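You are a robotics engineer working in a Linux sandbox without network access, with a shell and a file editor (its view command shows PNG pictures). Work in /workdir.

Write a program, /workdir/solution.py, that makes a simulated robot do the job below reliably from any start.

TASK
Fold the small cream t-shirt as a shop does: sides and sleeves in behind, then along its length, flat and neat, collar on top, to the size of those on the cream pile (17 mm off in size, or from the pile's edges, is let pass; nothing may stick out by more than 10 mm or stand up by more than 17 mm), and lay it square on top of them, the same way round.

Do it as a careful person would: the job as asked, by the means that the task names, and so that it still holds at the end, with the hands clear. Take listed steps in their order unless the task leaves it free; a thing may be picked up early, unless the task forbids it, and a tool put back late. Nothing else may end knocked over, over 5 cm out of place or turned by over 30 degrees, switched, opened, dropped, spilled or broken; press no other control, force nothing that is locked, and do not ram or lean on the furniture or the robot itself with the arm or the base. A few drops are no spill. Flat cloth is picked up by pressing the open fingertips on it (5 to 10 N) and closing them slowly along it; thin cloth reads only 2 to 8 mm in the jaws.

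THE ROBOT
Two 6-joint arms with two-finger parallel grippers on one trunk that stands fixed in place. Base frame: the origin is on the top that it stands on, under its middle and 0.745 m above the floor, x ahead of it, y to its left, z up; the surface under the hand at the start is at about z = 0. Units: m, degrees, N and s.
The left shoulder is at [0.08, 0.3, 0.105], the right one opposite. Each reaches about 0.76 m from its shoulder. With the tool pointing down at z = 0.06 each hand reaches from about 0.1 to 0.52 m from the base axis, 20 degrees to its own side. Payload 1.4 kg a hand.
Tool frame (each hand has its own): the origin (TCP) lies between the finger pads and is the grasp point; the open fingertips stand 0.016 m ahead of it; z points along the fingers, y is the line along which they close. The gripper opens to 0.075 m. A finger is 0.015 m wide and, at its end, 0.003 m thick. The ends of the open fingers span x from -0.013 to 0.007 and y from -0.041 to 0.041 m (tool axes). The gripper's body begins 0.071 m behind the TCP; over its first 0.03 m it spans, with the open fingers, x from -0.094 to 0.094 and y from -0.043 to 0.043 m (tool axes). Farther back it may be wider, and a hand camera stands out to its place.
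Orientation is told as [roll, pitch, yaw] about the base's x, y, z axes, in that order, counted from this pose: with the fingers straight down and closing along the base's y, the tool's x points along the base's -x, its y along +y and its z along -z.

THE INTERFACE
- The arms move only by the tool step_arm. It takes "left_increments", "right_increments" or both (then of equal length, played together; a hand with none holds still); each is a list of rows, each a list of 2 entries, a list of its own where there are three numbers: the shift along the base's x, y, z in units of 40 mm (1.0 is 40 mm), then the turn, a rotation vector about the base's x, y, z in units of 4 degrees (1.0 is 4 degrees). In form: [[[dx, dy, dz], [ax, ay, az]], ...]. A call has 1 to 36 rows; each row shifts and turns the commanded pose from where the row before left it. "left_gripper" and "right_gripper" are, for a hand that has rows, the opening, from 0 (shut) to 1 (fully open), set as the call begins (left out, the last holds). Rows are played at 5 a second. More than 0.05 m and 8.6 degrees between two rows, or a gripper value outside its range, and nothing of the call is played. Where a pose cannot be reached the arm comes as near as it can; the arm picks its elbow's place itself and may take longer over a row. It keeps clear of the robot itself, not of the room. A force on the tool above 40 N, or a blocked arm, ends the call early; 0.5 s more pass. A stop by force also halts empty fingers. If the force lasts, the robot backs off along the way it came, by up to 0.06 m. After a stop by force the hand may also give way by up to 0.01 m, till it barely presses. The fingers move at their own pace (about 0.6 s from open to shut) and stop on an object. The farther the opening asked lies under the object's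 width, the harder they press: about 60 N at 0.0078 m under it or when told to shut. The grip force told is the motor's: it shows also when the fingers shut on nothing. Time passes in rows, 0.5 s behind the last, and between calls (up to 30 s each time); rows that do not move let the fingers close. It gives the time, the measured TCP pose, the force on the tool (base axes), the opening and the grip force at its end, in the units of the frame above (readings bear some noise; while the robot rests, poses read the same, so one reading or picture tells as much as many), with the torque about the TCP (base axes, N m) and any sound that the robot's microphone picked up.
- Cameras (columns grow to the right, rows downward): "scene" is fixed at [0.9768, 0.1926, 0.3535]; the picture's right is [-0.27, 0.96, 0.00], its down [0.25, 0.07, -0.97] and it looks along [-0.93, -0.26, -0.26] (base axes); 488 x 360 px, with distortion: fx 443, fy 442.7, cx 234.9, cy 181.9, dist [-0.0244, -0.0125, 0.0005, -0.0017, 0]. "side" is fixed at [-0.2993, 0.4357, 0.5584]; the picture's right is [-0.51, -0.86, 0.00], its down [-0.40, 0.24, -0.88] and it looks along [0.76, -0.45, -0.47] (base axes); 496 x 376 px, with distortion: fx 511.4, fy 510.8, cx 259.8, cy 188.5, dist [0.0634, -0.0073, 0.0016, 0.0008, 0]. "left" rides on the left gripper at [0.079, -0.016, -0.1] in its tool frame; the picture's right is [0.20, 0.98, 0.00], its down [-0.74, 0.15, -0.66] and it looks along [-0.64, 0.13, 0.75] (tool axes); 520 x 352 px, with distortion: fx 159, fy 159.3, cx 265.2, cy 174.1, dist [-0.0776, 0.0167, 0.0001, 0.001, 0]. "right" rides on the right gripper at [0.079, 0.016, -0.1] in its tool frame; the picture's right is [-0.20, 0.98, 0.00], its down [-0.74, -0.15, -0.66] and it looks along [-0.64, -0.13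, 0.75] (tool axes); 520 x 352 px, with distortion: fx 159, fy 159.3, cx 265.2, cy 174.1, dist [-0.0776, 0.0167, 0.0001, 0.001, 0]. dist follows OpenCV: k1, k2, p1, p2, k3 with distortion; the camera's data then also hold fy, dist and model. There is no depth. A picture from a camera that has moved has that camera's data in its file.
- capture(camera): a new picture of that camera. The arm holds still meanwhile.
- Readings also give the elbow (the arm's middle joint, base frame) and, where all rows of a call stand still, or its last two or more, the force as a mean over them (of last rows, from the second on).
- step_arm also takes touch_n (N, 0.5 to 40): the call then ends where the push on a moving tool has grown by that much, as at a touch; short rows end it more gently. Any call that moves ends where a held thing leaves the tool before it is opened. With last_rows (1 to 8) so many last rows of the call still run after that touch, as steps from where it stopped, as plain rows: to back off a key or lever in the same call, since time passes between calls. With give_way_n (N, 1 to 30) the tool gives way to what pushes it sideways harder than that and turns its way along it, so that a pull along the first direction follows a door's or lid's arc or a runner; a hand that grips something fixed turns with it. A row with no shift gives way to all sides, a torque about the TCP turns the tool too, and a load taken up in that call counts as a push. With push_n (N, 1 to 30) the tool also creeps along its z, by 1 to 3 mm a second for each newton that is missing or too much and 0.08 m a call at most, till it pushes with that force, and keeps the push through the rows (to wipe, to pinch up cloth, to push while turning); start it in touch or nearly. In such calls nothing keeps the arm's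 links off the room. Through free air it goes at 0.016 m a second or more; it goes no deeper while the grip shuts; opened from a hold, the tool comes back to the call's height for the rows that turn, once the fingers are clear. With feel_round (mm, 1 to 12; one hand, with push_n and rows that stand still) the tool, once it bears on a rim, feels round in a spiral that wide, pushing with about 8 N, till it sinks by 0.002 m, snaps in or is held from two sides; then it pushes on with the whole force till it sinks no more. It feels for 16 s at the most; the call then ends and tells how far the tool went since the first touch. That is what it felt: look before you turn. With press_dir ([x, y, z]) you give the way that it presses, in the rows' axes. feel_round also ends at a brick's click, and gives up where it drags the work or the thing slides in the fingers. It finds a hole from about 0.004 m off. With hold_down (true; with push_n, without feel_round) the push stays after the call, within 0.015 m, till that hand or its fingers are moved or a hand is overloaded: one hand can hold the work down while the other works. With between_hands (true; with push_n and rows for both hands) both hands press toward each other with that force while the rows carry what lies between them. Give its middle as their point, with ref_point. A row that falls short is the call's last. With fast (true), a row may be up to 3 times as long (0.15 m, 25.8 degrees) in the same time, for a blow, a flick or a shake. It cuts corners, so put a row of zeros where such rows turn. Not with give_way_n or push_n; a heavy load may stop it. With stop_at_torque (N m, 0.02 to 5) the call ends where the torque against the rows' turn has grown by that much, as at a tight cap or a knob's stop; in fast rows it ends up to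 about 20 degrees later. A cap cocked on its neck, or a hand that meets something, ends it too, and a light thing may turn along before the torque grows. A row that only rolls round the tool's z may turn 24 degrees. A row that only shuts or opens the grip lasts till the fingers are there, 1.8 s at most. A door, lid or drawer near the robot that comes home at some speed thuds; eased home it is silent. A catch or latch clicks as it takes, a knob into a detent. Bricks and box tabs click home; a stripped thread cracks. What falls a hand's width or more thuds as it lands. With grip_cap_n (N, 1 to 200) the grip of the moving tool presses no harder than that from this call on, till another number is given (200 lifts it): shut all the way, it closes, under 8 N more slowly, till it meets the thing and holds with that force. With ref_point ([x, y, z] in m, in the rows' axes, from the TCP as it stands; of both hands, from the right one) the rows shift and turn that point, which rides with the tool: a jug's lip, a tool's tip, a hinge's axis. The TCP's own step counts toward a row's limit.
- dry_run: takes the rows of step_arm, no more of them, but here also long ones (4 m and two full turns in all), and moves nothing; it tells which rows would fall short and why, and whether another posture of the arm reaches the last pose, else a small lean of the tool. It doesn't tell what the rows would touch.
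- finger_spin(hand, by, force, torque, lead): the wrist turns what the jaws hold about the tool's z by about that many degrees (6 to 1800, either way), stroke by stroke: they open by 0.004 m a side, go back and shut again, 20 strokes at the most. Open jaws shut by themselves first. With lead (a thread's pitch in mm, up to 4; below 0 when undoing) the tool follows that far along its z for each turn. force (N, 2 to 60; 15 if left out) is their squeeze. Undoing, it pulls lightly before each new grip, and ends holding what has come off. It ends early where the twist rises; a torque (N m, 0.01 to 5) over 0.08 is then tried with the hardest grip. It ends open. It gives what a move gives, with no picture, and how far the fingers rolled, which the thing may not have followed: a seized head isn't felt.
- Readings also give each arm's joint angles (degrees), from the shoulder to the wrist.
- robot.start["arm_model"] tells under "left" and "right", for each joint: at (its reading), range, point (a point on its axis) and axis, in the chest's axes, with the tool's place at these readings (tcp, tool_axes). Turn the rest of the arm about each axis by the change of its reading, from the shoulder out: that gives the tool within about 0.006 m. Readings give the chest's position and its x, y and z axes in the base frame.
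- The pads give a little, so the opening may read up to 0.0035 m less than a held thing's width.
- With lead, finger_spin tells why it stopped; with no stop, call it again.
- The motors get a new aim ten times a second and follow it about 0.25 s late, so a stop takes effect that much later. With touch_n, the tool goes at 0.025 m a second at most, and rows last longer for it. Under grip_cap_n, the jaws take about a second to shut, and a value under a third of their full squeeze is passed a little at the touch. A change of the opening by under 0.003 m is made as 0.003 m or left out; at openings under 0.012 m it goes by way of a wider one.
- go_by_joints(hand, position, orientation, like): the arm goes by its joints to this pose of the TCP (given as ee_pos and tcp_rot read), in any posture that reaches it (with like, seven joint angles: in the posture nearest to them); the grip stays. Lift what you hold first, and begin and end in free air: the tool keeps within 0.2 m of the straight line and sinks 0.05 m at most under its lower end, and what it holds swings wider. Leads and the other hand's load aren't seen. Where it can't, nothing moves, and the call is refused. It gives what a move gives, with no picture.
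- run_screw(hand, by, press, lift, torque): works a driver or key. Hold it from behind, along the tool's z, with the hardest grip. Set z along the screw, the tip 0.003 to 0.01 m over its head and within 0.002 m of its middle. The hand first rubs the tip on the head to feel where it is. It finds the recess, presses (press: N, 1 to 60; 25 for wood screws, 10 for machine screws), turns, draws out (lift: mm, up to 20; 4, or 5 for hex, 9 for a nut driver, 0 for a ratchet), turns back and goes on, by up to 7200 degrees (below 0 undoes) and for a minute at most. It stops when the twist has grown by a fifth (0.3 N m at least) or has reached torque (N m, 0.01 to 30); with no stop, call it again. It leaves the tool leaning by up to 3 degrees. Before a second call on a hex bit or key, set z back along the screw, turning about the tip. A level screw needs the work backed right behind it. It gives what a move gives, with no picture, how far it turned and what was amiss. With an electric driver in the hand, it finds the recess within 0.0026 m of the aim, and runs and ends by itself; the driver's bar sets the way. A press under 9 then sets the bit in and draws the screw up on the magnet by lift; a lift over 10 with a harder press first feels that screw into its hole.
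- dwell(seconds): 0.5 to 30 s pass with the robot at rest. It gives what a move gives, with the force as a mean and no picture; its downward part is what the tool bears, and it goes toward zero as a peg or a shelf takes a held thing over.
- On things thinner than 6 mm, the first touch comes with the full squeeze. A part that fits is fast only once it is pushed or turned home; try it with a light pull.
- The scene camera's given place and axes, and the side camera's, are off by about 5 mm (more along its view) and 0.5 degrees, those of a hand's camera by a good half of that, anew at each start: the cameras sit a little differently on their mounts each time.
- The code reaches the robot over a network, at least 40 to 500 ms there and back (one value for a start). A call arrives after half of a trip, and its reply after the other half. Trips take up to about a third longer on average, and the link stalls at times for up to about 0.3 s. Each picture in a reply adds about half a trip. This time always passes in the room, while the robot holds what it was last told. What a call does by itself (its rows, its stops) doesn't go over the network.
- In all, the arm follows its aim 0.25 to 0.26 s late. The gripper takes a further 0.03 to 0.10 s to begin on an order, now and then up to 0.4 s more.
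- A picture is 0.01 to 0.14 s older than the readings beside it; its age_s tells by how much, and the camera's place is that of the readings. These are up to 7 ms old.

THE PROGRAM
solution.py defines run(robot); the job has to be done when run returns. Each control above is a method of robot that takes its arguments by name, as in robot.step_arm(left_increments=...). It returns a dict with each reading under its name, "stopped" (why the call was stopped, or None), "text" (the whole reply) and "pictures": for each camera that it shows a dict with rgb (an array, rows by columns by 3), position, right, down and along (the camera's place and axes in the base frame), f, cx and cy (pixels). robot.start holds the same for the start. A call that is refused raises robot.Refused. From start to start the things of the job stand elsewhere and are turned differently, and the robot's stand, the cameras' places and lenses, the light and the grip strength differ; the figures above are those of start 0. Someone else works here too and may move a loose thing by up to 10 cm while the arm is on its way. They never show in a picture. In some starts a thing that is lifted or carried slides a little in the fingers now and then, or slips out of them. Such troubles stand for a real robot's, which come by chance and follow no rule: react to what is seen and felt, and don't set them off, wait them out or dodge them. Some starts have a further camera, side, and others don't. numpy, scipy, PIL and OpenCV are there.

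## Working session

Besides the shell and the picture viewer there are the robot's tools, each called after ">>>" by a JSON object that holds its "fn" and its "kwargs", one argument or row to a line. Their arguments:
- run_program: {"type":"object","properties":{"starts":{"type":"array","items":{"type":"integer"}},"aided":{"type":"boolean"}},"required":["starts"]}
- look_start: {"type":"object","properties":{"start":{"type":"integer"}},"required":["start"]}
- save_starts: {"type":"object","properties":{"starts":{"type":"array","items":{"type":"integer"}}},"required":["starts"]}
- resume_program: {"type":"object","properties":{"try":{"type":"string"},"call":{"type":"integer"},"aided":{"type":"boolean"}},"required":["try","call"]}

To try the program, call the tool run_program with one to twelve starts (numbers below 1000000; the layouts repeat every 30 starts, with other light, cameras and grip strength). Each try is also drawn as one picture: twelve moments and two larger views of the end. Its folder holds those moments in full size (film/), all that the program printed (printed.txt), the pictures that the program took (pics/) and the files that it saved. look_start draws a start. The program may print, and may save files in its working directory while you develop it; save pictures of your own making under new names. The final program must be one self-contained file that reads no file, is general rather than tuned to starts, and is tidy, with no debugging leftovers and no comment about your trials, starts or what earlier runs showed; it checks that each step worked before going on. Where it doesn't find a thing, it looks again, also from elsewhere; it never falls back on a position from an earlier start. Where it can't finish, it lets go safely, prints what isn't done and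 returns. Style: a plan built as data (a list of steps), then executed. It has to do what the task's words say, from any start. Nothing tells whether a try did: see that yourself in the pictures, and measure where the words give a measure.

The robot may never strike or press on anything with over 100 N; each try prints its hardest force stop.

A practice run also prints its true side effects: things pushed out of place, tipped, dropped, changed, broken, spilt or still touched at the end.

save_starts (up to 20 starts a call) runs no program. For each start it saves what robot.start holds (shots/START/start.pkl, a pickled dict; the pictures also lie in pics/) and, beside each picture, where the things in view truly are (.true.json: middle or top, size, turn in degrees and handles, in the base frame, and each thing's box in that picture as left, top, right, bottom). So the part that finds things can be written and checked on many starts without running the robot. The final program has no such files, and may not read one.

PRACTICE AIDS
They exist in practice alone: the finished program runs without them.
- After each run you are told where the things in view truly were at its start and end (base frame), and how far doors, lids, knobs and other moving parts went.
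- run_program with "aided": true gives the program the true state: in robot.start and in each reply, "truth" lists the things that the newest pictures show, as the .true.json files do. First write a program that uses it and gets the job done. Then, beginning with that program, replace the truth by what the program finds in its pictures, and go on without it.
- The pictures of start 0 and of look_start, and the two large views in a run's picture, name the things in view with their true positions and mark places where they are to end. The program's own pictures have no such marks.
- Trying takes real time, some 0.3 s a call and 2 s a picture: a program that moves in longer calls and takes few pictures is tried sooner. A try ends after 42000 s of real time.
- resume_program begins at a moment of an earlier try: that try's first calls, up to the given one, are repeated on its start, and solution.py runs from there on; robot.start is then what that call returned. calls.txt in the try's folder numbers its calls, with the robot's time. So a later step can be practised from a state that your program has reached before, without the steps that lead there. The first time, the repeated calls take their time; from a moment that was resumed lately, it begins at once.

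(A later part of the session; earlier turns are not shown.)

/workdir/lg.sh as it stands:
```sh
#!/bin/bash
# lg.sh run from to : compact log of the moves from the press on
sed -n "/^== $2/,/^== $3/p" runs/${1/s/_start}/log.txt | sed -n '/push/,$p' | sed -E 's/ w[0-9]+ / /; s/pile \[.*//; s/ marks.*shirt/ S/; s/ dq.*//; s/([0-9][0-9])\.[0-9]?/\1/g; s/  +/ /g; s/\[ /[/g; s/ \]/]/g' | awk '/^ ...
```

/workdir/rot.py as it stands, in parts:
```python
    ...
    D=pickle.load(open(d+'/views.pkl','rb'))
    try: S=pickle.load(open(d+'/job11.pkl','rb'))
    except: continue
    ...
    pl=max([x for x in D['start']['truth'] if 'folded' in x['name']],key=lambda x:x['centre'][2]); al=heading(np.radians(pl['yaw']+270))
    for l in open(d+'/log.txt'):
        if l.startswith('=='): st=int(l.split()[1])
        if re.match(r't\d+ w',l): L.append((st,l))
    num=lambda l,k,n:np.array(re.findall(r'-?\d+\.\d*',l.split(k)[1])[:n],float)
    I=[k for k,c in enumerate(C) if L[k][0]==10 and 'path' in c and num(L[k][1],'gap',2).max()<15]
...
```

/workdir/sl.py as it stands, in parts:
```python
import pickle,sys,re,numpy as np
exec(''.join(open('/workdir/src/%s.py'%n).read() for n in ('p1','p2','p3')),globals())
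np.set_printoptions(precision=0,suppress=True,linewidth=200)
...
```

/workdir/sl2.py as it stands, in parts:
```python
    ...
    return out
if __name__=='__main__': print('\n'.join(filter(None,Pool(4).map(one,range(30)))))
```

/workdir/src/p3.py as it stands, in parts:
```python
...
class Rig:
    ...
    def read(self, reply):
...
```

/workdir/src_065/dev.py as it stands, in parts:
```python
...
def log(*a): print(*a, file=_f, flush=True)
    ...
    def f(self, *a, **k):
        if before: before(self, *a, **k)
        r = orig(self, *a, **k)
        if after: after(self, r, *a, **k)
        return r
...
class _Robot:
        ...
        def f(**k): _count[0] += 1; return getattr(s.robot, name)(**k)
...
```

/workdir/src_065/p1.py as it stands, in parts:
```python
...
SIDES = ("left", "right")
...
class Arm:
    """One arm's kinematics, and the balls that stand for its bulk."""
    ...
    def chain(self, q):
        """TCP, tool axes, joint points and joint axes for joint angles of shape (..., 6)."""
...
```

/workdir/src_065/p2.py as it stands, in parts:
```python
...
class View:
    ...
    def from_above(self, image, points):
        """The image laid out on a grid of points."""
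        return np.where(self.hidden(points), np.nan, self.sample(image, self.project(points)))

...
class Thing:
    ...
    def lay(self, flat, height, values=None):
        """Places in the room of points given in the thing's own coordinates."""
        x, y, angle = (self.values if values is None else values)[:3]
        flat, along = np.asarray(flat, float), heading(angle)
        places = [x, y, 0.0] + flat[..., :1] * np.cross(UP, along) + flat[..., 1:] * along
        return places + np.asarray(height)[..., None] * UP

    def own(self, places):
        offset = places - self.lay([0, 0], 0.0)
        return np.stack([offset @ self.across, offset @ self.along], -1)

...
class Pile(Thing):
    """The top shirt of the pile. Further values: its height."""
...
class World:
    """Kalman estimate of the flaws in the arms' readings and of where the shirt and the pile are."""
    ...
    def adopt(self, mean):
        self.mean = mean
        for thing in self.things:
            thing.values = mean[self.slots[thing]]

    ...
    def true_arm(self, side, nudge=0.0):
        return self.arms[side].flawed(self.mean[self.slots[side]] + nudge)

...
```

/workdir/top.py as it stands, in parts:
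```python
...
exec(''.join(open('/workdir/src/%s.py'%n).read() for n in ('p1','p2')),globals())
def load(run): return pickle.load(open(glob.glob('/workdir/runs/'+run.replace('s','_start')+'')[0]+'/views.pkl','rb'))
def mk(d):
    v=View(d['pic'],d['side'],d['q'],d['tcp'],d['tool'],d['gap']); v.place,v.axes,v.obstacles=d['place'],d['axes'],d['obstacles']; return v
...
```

View /workdir/runs/066_start242/film.png

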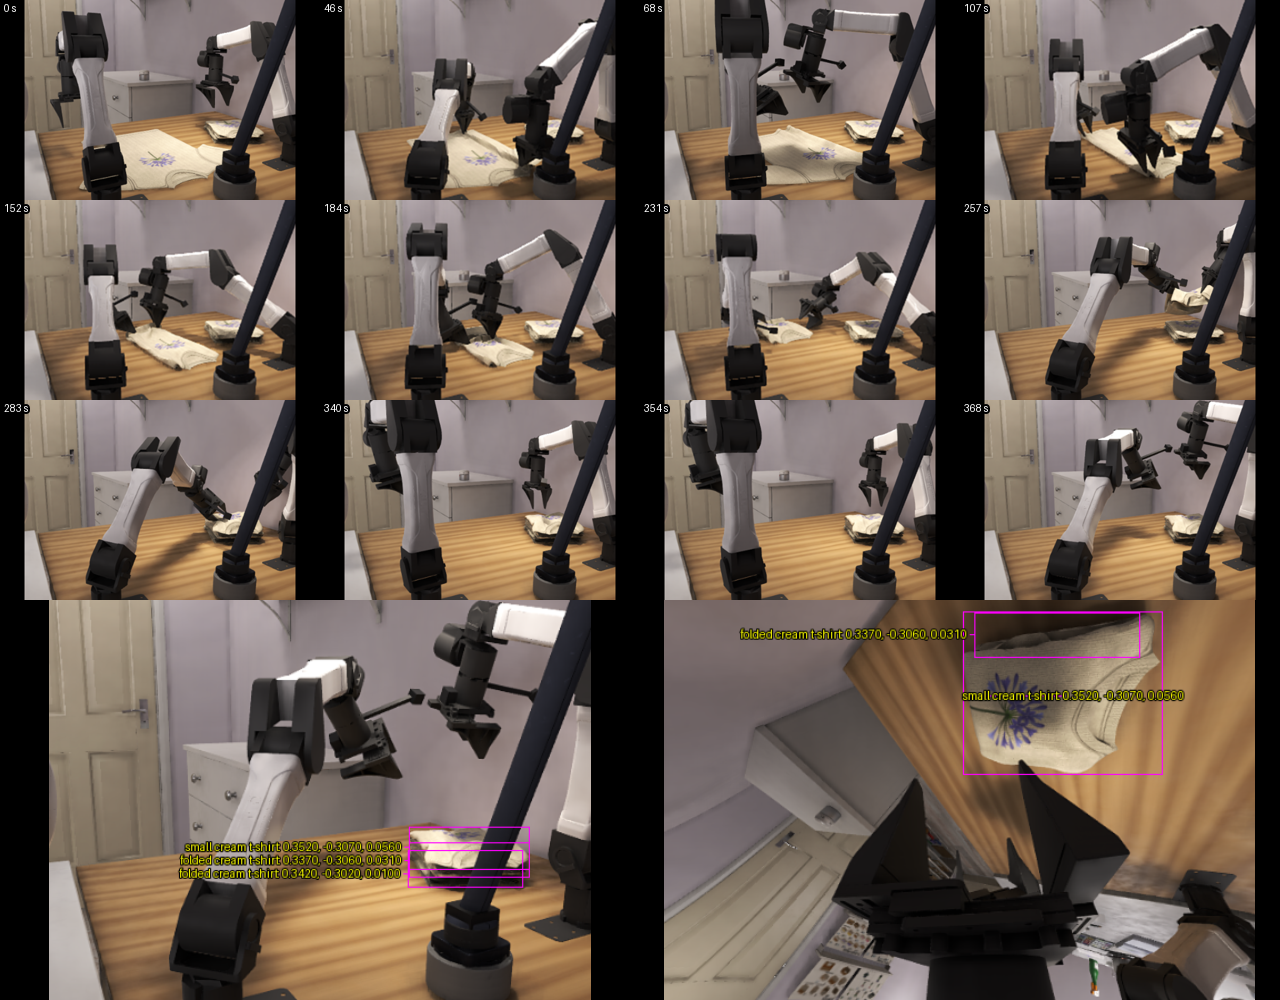

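```bash
cd /workdir && export OMP_NUM_THREADS=1 OPENBLAS_NUM_THREADS=1 && cat > stereo.py <<'E'
import sys,glob
from top import *
from scipy.ndimage import gaussian_filter
def relief(views,P,sig=3.0):
    grid=np.stack(np.meshgrid(np.arange(-.08,.0801,.002),np.arange(-.1,.1001,.002)),-1)
    hs=np.arange(.0,.07,.002); S=[]
    blur=lambda im,s:cv2.GaussianBlur(im,(0,0),s)
    for h in hs:
        L=[]
        for v in views:
            im=v.from_above(v.light,P.lay(grid,P.top+h)).astype(np.float32); im=np.nan_to_num(im-cv2.GaussianBlur(im,(9,9),2.0)); L.append(im)
        a,b=L; S.append(blur(a*b,sig)/np.sqrt((blur(a*a,sig)+2e-5)*(blur(b*b,sig)+2e-5)))
    S=np.array(S); S=gaussian_filter(S,(.7,1.5,1.5)); return hs[S.argmax(0)]+P.top,S.max(0),grid
ims=[]
for d in sys.argv[1:]:
    D=pickle.load(open(d+'/views.pkl','rb')); V=[v for v in D['views'] if v.get('at')==12][-2:]
    if len(V)<2: continue
    P=Pile(); P.values=V[-1]['pile']; H,C,g=relief([mk(v) for v in V],P)
    x=[x for n,tag,t in D['truth'] if tag=='end' for x in t if 'neck' in x][-1]
    ok=C>.6; k=np.argmax(np.where(ok,H,0))
    print(d[5:],'true %.0f'%(x['top_z']*1e3),'p99 %.0f p95 %.0f'%tuple(np.percentile(H[ok],[99,95])*1e3),'cover %.2f'%ok.mean(),'piletop %.0f'%(P.top*1e3),(g.reshape(-1,2)[k]*1e3).round())
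    im=cv2.applyColorMap(np.clip((H-.045)/.045*255,0,255).astype(np.uint8),cv2.COLORMAP_JET); im=(im*np.where(ok,1,.35)[...,None]).astype(np.uint8); im=cv2.resize(im,None,fx=2.4,fy=2.4); cv2.putText(im,d[-3:]+' %.0f'%(x['top_z']*1e3),(4,16),0,.5,(255,255,255),1); ims.append(im)
while len(ims)%7: ims.append(0*ims[0])
cv2.imwrite('v/t.jpg',np.vstack([np.hstack(ims[i:i+7]) for i in range(0,len(ims),7)]))
E
python stereo.py runs/065_* runs/066_*
```

```text
065_start180 true 84 p99 85 p95 83 cover 0.12 piletop 41 [-28.  92.]
065_start181 true 73 p99 103 p95 95 cover 0.32 piletop 41 [32. 90.]
065_start182 true 83 p99 106 p95 87 cover 0.52 piletop 39 [28. 78.]
065_start190 true 73 p99 87 p95 85 cover 0.24 piletop 43 [   0. -100.]
065_start191 true 72 p99 79 p95 75 cover 0.30 piletop 41 [  4. -86.]
065_start192 true 77 p99 72 p95 71 cover 0.01 piletop 41 [44. 98.]
065_start195 true 82 p99 82 p95 80 cover 0.01 piletop 42 [78. 96.]
065_start197 true 75 p99 79 p95 77 cover 0.64 piletop 41 [-32. 100.]
065_start199 true 78 p99 83 p95 75 cover 0.47 piletop 43 [26. 84.]
065_start200 true 83 p99 86 p95 86 cover 0.73 piletop 42 [-80.  32.]
065_start208 true 73 p99 80 p95 72 cover 0.21 piletop 42 [ 16. -70.]
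065_start209 true 80 p99 95 p95 85 cover 0.43 piletop 45 [-44.  90.]
066_start210 true 90 p99 104 p95 92 cover 0.14 piletop 42 [24. 76.]
066_start212 true 84 p99 89 p95 87 cover 0.52 piletop 41 [-44.  -6.]
066_start222 true 78 p99 73 p95 73 cover 0.02 piletop 41 [42. 88.]
066_start225 true 88 p99 79 p95 79 cover 0.07 piletop 41 [40. 48.]
066_start230 true 84 p99 86 p95 84 cover 0.44 piletop 42 [-6. 84.]
066_start239 true 86 p99 112 p95 92 cover 0.12 piletop 44 [80. 94.]
066_start240 true 76 p99 108 p95 102 cover 0.17 piletop 40 [20. 90.]
066_start242 true 79 p99 82 p95 80 cover 0.53 piletop 40 [  4. -18.]
066_start255 true 80 p99 84 p95 82 cover 0.05 piletop 42 [10. 84.]
```

View /workdir/v/t.jpg

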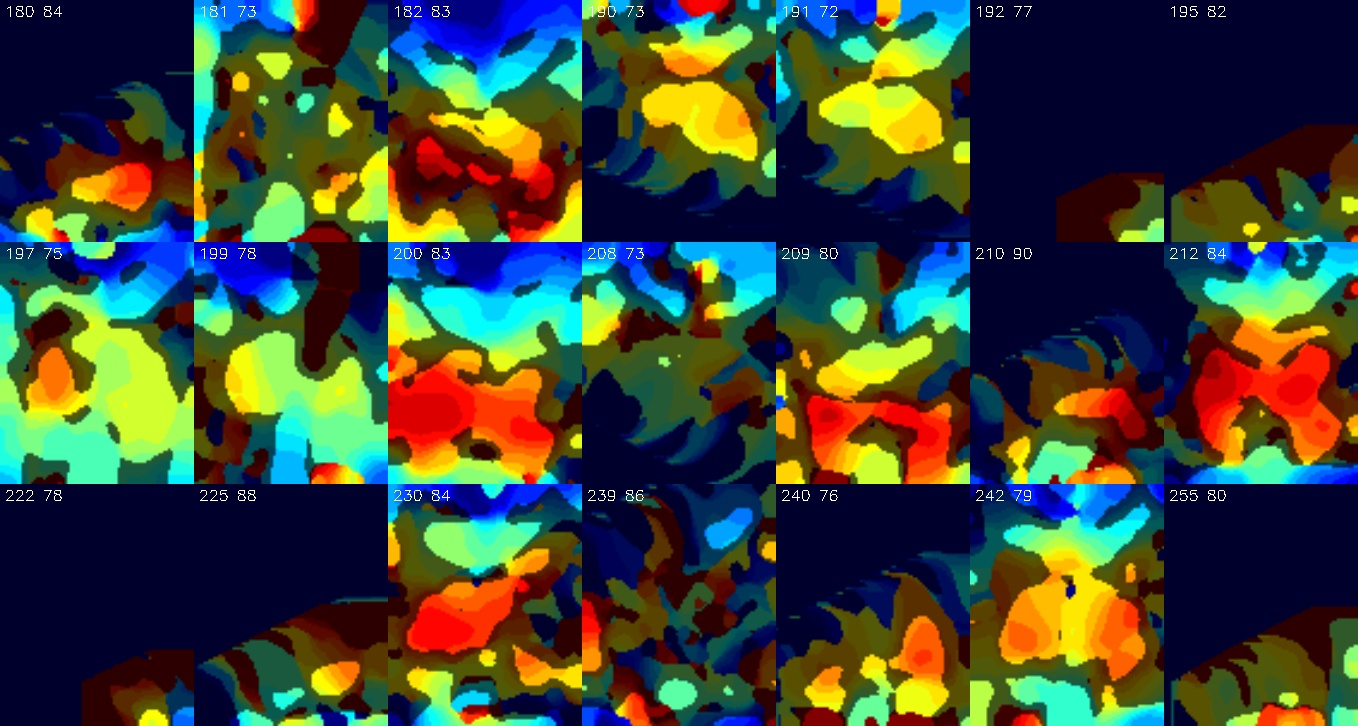

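```bash
cd /workdir && export OMP_NUM_THREADS=1 OPENBLAS_NUM_THREADS=1 && cat > hang5.py <<'E'
import pickle,sys,re,numpy as np
exec(''.join(open('/workdir/src/%s.py'%n).read() for n in ('p1','p2','p3')),globals())
def desc(R,P):
    o=[]
    for r in R:
        y=r[:,1]*np.sign(r[2,1]); o.append('tilt%3.0f lean%3.0f sl%3.0f'%(np.degrees(np.arctan2(y@P.along,y[2])),np.degrees(np.arctan2(y[2],abs(y@P.across))),np.degrees(np.arcsin(r[:,2]@P.along))))
    return ' / '.join(o)
if __name__=='__main__':
 for d in sys.argv[1:]:
    D=pickle.load(open(d+'/views.pkl','rb')); S=pickle.load(open(d+'/job11.pkl','rb'))
    W=World([Arm(D['start'],s) for s in SIDES]); W.adopt(S['mean']); A=[W.true_arm(s) for s in SIDES]; C=D['calls']; L=[]; st=0; P=W.pile
    for l in open(d+'/log.txt'):
        if l.startswith('=='): st=int(l.split()[1])
        if re.match(r't\d+ w',l): L.append((st,l))
    num=lambda l,k,n:np.array(re.findall(r'-?\d+\.\d*',l.split(k)[1])[:n],float)
    I=[k for k,c in enumerate(C) if L[k][0]==10 and 'path' in c and num(L[k][1],'gap',2).max()<15]
    T=[]; go=False
    for n,tag,t in D['truth']:
        X=[x for x in t if 'neck' in x]; go|=tag=='grip'
        if go and tag=='held': T.append(X[0] if X else None)
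    k=len(T)//len(I); T=[([x for x in T[i*k:i*k+k] if x]+[None])[0] for i in range(len(I))]
    print(d); order=[SIDES.index(s) for s in P.near_and_far]
    for i,x in zip(I,T):
        if x is None: continue
        t=num(L[i][1],'tips',6).reshape(2,3)/1e3; m=t.mean(0); Cn=np.array(x['corners']); F=Cn[np.argsort(Cn@P.along)[2:]].mean(0); f=lambda p:'%4.0f,%3.0f'%((np.array(p)-m)@P.along*1e3,(p[2]-m[2])*1e3)
        print('  N%s F%s '%(f(x['neck']),f(F)),desc([A[h].chain(C[i]['q1'][h])[1] for h in order],P),' tips',*['%4.0f,%3.0f,%3.0f'%(*(P.own(t[h])*1e3),t[h][2]*1e3) for h in order])
E
python hang5.py runs/066_start24? runs/066_start255 runs/065_start181 runs/065_start19[017]
```

```text
runs/066_start240
  N -76,-30 F  93,-61  tilt -4 lean 51 sl  5 / tilt  6 lean 52 sl 39  tips  272, 30,106  362, 37,118
  N -77,-25 F  91,-54  tilt  3 lean 39 sl  8 / tilt -1 lean 53 sl 31  tips   54,-60,174  141,-45,178
  N -73,-30 F  88,-57  tilt 14 lean 35 sl 13 / tilt  6 lean 64 sl 31  tips  -29,  7,166   56, 26,165
  N -75,-22 F 102,-50  tilt 19 lean 31 sl  5 / tilt 10 lean 59 sl 27  tips  -37, -4,110   47, 13,104
  N -74,-27 F 129, -3  tilt  7 lean 33 sl  7 / tilt -2 lean 50 sl 29  tips  -37,-56, 66   48,-38, 65
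  N -77,-31 F 112,-19  tilt  3 lean 33 sl 11 / tilt -6 lean 53 sl 33  tips  -38,-22, 70   46, -6, 78
  N -79,-22 F 111,-11  tilt  3 lean 33 sl 11 / tilt -5 lean 52 sl 32  tips  -37,-20, 64   47, -4, 66
runs/066_start242
  N -62,-40 F  80,-55  tilt-22 lean 55 sl -8 / tilt 21 lean 54 sl 52  tips  315, 70,133  398, 35,125
  N -74,-26 F  82,-53  tilt -2 lean 40 sl  6 / tilt  1 lean 49 sl 32  tips   39,-76,182  128,-73,168
  N -75,-27 F  77,-61  tilt 16 lean 35 sl  6 / tilt  7 lean 55 sl 30  tips  -35, 18,164   58, 27,165
  N -77,-18 F  99,-46  tilt 17 lean 32 sl  0 / tilt 11 lean 52 sl 24  tips  -41, -1,113   47, 10,100
  N -72,-32 F 128,-20  tilt  5 lean 40 sl  9 / tilt -2 lean 46 sl 30  tips  -41,-52, 70   49,-39, 73
  N -84,-25 F 109, -6  tilt  3 lean 40 sl 11 / tilt -5 lean 49 sl 32  tips  -40,-18, 62   52, -6, 73
  N -84,-23 F 110, -5  tilt  2 lean 40 sl 11 / tilt -5 lean 49 sl 33  tips  -40,-19, 62   48, -4, 70
runs/066_start255
  N -67,-40 F  91,-65  tilt-13 lean 48 sl  4 / tilt  9 lean 51 sl 43  tips  330, 81,130  416, 74,126
  N -65,-36 F  86,-62  tilt  1 lean 35 sl 10 / tilt -2 lean 53 sl 31  tips   57,-58,179  141,-51,177
  N -62,-42 F  81,-65  tilt 15 lean 22 sl 15 / tilt  7 lean 64 sl 29  tips  -29, 14,163   54, 26,157
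  N -67,-33 F  96,-57  tilt 17 lean 19 sl  5 / tilt 10 lean 59 sl 26  tips  -36, -3,114   45, 11,103
  N -66,-38 F 125,-11  tilt  4 lean 20 sl  7 / tilt -2 lean 49 sl 30  tips  -36,-51, 69   46,-39, 71
  N -79,-31 F 105,-24  tilt  1 lean 20 sl 10 / tilt -5 lean 52 sl 32  tips  -35,-20, 69   47, -9, 79
  N -81,-25 F 104,-18  tilt  2 lean 20 sl 10 / tilt -5 lean 52 sl 32  tips  -39,-18, 66   45, -5, 70
runs/065_start181
  N -86,-33 F  90,-46  tilt  0 lean 45 sl -5 / tilt  4 lean 51 sl -0  tips  274,-30,132  352,-41,129
  N -88,-28 F  89,-49  tilt  5 lean 37 sl -9 / tilt  4 lean 49 sl -3  tips   80, 12,172  159,  2,170
  N -93,-11 F  84,-60  tilt 19 lean 26 sl-18 / tilt 14 lean 49 sl-12  tips  -28, 39,163   50, 31,162
  N -90,-17 F  98,-49  tilt 20 lean 33 sl-13 / tilt 16 lean 45 sl-13  tips  -33, 20,114   44, 10,116
  N -86,-33 F 120,-12  tilt 10 lean 34 sl -5 / tilt  4 lean 48 sl -6  tips  -31,-30, 74   45,-40, 73
  N -99,-18 F 110, -1  tilt  7 lean 35 sl -4 / tilt  1 lean 48 sl -4  tips  -30, -2, 62   45,-14, 60
  N -99,-20 F 111, -4  tilt  7 lean 36 sl -3 / tilt  1 lean 48 sl -4  tips  -30,  4, 65   46, -6, 62
runs/065_start190
  N -83,-32 F  91,-42  tilt 19 lean 48 sl 16 / tilt-15 lean 54 sl  3  tips  290,174,133  364,213,127
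  N -92,-16 F  87,-50  tilt  8 lean 35 sl -6 / tilt -2 lean 64 sl 10  tips   69, 53,173  146, 72,170
  N -96,  3 F  79,-61  tilt 17 lean 28 sl-14 / tilt 12 lean 71 sl  6  tips  -27, 38,167   50, 54,162
  N -95,  1 F  90,-54  tilt 21 lean 25 sl-12 / tilt 14 lean 76 sl  5  tips  -35, 13,119   43, 24,120
  N -92,-18 F 108, -1  tilt 11 lean 24 sl -1 / tilt  2 lean 82 sl -0  tips  -34,-32, 72   45,-21, 61
  N -91,-19 F 109, -2  tilt  9 lean 24 sl -1 / tilt  1 lean 82 sl -0  tips  -35,-31, 71   44,-22, 64
  N -95,-19 F 105, -2  tilt  9 lean 25 sl  1 / tilt  1 lean 81 sl  6  tips  -34, -6, 64   45,  3, 61
runs/065_start191
  N -88,-35 F  71,-42  tilt 23 lean 52 sl 20 / tilt-18 lean 58 sl-16  tips  223,228,131  298,266,126
  N -90,-30 F  75,-45  tilt  8 lean 43 sl  1 / tilt -2 lean 66 sl -7  tips   46, 72,171  127, 89,166
  N -95,-15 F  69,-57  tilt 17 lean 39 sl -9 / tilt 13 lean 70 sl -9  tips  -30, 38,168   49, 47,164
  N -91,-16 F  85,-43  tilt 20 lean 37 sl -9 / tilt 14 lean 74 sl-11  tips  -35, 15,117   44, 20,110
  N -85,-29 F 107,-19  tilt 10 lean 32 sl -1 / tilt  4 lean 82 sl-20  tips  -31,-31, 70   42,-26, 76
  N -83,-26 F 104,-23  tilt  8 lean 32 sl -0 / tilt  2 lean 82 sl-21  tips  -34,-30, 72   45,-28, 69
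  N-102,-15 F 101, -6  tilt  7 lean 34 sl  2 / tilt  0 lean 82 sl-13  tips  -33, -1, 61   48, -4, 55
  N-103,-21 F 102,-12  tilt  6 lean 35 sl  3 / tilt  0 lean 81 sl-11  tips  -33,  3, 64   46,  2, 64
runs/065_start197
  N -88,-41 F  48,-48  tilt 30 lean 56 sl 26 / tilt-26 lean 56 sl-31  tips  255,159,130  319,206,128
  N-103,-37 F  64,-49  tilt 12 lean 42 sl  2 / tilt -2 lean 54 sl-11  tips   32, 79,175  110, 92,171
  N-108,-17 F  60,-54  tilt 19 lean 37 sl-11 / tilt 14 lean 50 sl-16  tips  -31, 38,167   49, 39,162
  N-107,-21 F  76,-49  tilt 20 lean 37 sl-10 / tilt 15 lean 47 sl-15  tips  -35, 19,113   45, 13,116
  N-104,-34 F 104, -8  tilt 11 lean 32 sl -3 / tilt  3 lean 59 sl-13  tips  -34,-31, 73   44,-35, 70
  N-118,-16 F  98, -2  tilt  7 lean 37 sl -0 / tilt  0 lean 58 sl -7  tips  -35, -1, 64   46, -4, 55
  N-116,-23 F  97,-11  tilt  7 lean 37 sl  1 / tilt  1 lean 57 sl -7  tips  -34,  2, 63   45,  0, 68
```

```bash
cd /workdir && export OMP_NUM_THREADS=1 OPENBLAS_NUM_THREADS=1 && cat > /tmp/a.py <<'E'
import sys,re,pickle,numpy as np
for d in sys.argv[1:]:
    D=pickle.load(open(d+'/views.pkl','rb')); st=0; Z=[]; w={}
    for l in open(d+'/log.txt'):
        if l.startswith('=='): st=int(l.split()[1])
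        m=re.match(r't(\d+) w(\d+)',l)
        if m: w[st]=int(m[2])
        if st==11 and ' n5 push' in l:
            t=np.array(re.findall(r'-?\d+\.\d*',l.split('tips')[1])[:6],float); Z.append(min(t[2],t[5]))
    x=[x for n,tag,t in D['truth'] if tag=='end' for x in t if 'neck' in x][-1]
    print(d[5:],'top %.0f'%(x['top_z']*1e3),np.round(Z),'min by step',np.round(np.diff([0]+list(w.values()))/60))
E
python /tmp/a.py runs/065_* runs/066_*; ./lg.sh 066s242 11 12 150 | head -24
```

```text
065_start180 top 84 [58. 56. 52. 53. 57. 55. 57. 52. 49. 50.] min by step [ 0. 10.  0. 13.  0. 17.  0. 14.  0. 41. 42.  0.]
065_start181 top 73 [57. 57. 54. 54. 55. 55. 55. 54. 54. 55.] min by step [ 0. 13.  0. 15.  0. 14.  0. 11.  0.  9. 43. 41.  0.]
065_start182 top 83 [53. 53. 48. 47. 50. 51. 57. 55. 53. 53.] min by step [ 0. 12.  0. 14.  0. 19.  0. 18.  0. 38. 42.  0.]
065_start190 top 73 [56. 54. 53. 54. 51. 53. 51. 51. 51. 48.] min by step [ 0. 11.  0. 16.  0. 14.  0. 13.  0. 42. 40.  0.]
065_start191 top 72 [52. 51. 51. 52. 51. 51. 49. 50. 49. 50.] min by step [ 0. 14.  0. 17.  0. 12.  0. 19.  0. 11. 59. 31.  0.]
065_start192 top 77 [51. 51. 51. 50. 49. 51. 52. 52. 53. 52.] min by step [ 0. 14.  0. 13.  0. 15.  0. 14.  0. 44. 42.  0.]
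065_start195 top 82 [55. 53. 50. 50. 51. 51. 56. 55. 51. 54.] min by step [ 0. 10.  0. 13.  0. 15.  0. 14.  0. 37. 42.  0.]
065_start197 top 75 [54. 52. 51. 52. 52. 52. 49. 51. 49. 49.] min by step [ 0. 13.  0. 16.  0. 15.  0. 15.  0.  7. 43. 39.  0.]
065_start199 top 78 [52. 54. 51. 51. 50. 53. 51. 50. 49. 47.] min by step [ 0. 13.  0. 13.  0. 14.  0. 14.  0.  3. 37. 39.  0.]
065_start200 top 83 [57. 55. 52. 52. 55. 56. 59. 60. 57. 56.] min by step [ 0. 14.  0. 15.  0. 16.  0. 17.  0.  7. 45. 40.  0.]
065_start208 top 73 [54. 54. 52. 52. 53. 52. 52. 50. 50. 50.] min by step [ 0. 10.  0. 14.  0. 17.  0. 13.  0.  5. 45. 41.  0.]
065_start209 top 80 [52. 54. 54. 49. 50. 53. 56. 56. 53. 55.] min by step [ 0. 11.  0. 14.  0. 17.  0. 13.  0.  8. 40. 38.  0.]
066_start210 top 90 [58. 60. 58. 57. 60. 59. 56. 56.] min by step [ 0. 16.  0. 12.  0. 14.  0. 17.  0.  4. 34. 16.  0.]
066_start212 top 84 [56. 56. 55. 55. 54. 54. 51. 50.] min by step [ 0. 17.  0. 13.  0. 19.  0. 27.  0. 36. 13.  0.]
066_start222 top 78 [54. 56. 54. 54. 53. 52. 51. 50.] min by step [ 0. 13.  0. 11.  0. 15.  0. 18.  0. 40. 16.  0.]
066_start225 top 88 [56. 54. 56. 56. 53. 51. 49. 50.] min by step [ 0. 14.  0. 13.  0. 17.  0. 15.  0. 41. 15.  0.]
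066_start230 top 84 [58. 56. 56. 56. 54. 54. 50. 51.] min by step [ 0. 14.  0. 14.  0. 17.  0. 20.  0.  8. 31. 14.  0.]
066_start239 top 86 [55. 57. 56. 55. 55. 53. 51. 53.] min by step [ 0. 10.  0. 11.  0. 18.  0. 18.  0.  5. 40. 15.  0.]
066_start240 top 76 [52. 52. 48. 49. 53. 52. 50. 51.] min by step [ 0. 13.  0. 12.  0. 19.  0. 16.  0. 32. 17.  0.]
066_start242 top 79 [52. 50. 50. 49. 50. 49. 49. 47.] min by step [ 0. 15.  0. 15.  0. 19.  0. 18.  0. 38. 15.  0.]
066_start255 top 80 [58. 55. 57. 57. 54. 54. 53. 51.] min by step [ 0. 14.  0. 10.  0. 18.  0. 20.  0. 37. 16.  0.]

t296 n5 push=7.0 tips [367 250 196] [343 -266 51] gap [45 45] Fz 0.4 4.0 
t297 n2 push=7.0 open=0.055 tips [367 250 196] [342 -266 50] gap [45 55] Fz 0.2 6.6 
t298 n2 push=7.0 open=0.065 tips [367 250 196] [341 -267 49] gap [45 64] Fz 1.0 7.1 
t299 n2 push=7.0 open=0.075 tips [367 250 196] [339 -267 50] gap [45 74] Fz 0.8 7.9 
t300 n3 tips [367 250 196] [345 -267 58] gap [45 74] Fz 0.1 0.2 
t302 n3 tips [367 253 193] [355 -264 96] gap [45 74] Fz 1.8 -1.0  miss [0.7 1.8 -2.] [6.8 0. -3.2]
t304 n1 open=0.045 tips [367 253 193] [352 -264 96] gap [45 44] Fz 1.1 -0.2 
t306 n7 tips [365 250 195] [313 -347 59] gap [45 44] Fz -0.8 1.1  miss [-1. -1.4 0.9] [-1.9 0.8 1.5]
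t308 n5 push=7.0 tips [365 250 195] [316 -348 49] gap [45 44] Fz -1.2 4.4 
t309 n2 push=7.0 open=0.055 tips [365 250 195] [317 -349 48] gap [45 54] Fz -1.6 6.5 
t310 n2 push=7.0 open=0.065 tips [365 250 195] [319 -350 47] gap [45 64] Fz -1.6 9.1 
t311 n2 push=7.0 open=0.075 tips [365 250 195] [322 -352 47] gap [45 74] Fz -2.2 7.8 
t313 n3 tips [365 250 195] [321 -352 54] gap [45 74] Fz -0.3 1.0 
t314 n3 tips [366 252 194] [323 -351 98] gap [45 74] Fz 1.1 -1.5  miss [0.6 0.6 -0.3] [3.3 1.4 -1.2]
t316 n1 open=0.045 tips [367 252 194] [320 -350 98] gap [45 44] Fz 2.1 -0.3 
t320 n14 open=0.048 tips [364 251 194] [333 -356 131] gap [48 47] Fz -0.1 -0.8  miss [-2.2 -0.5 -0.8] [-0.6 0.3 1.]
t321 n5 tips [368 250 198] [330 -356 58] gap [48 47] Fz -0.6 2.1  miss [2.4 -0.7 3.8] [-3.5 0.5 0.8]
t323 n5 push=7.0 tips [368 250 198] [330 -355 50] gap [48 48] Fz -1.5 4.4 
t325 n3 tips [368 250 198] [329 -355 56] gap [48 47] Fz -1.6 0.4 
t326 n3 tips [364 251 191] [335 -357 100] gap [48 47] Fz 0.2 -1.0  miss [-1.8 -0.2 -3.3] [2.5 -1.4 0.1]
t329 n7 tips [366 252 196] [361 -271 58] gap [48 47] Fz -1.1 1.4  miss [0.5 0.7 1.] [-5.2 -1.3 0.2]
t330 n5 push=7.0 tips [366 252 196] [361 -271 49] gap [48 48] Fz -1.3 4.7 
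t332 n3 tips [366 252 196] [360 -272 53] gap [48 48] Fz -1.7 -0.9 
```

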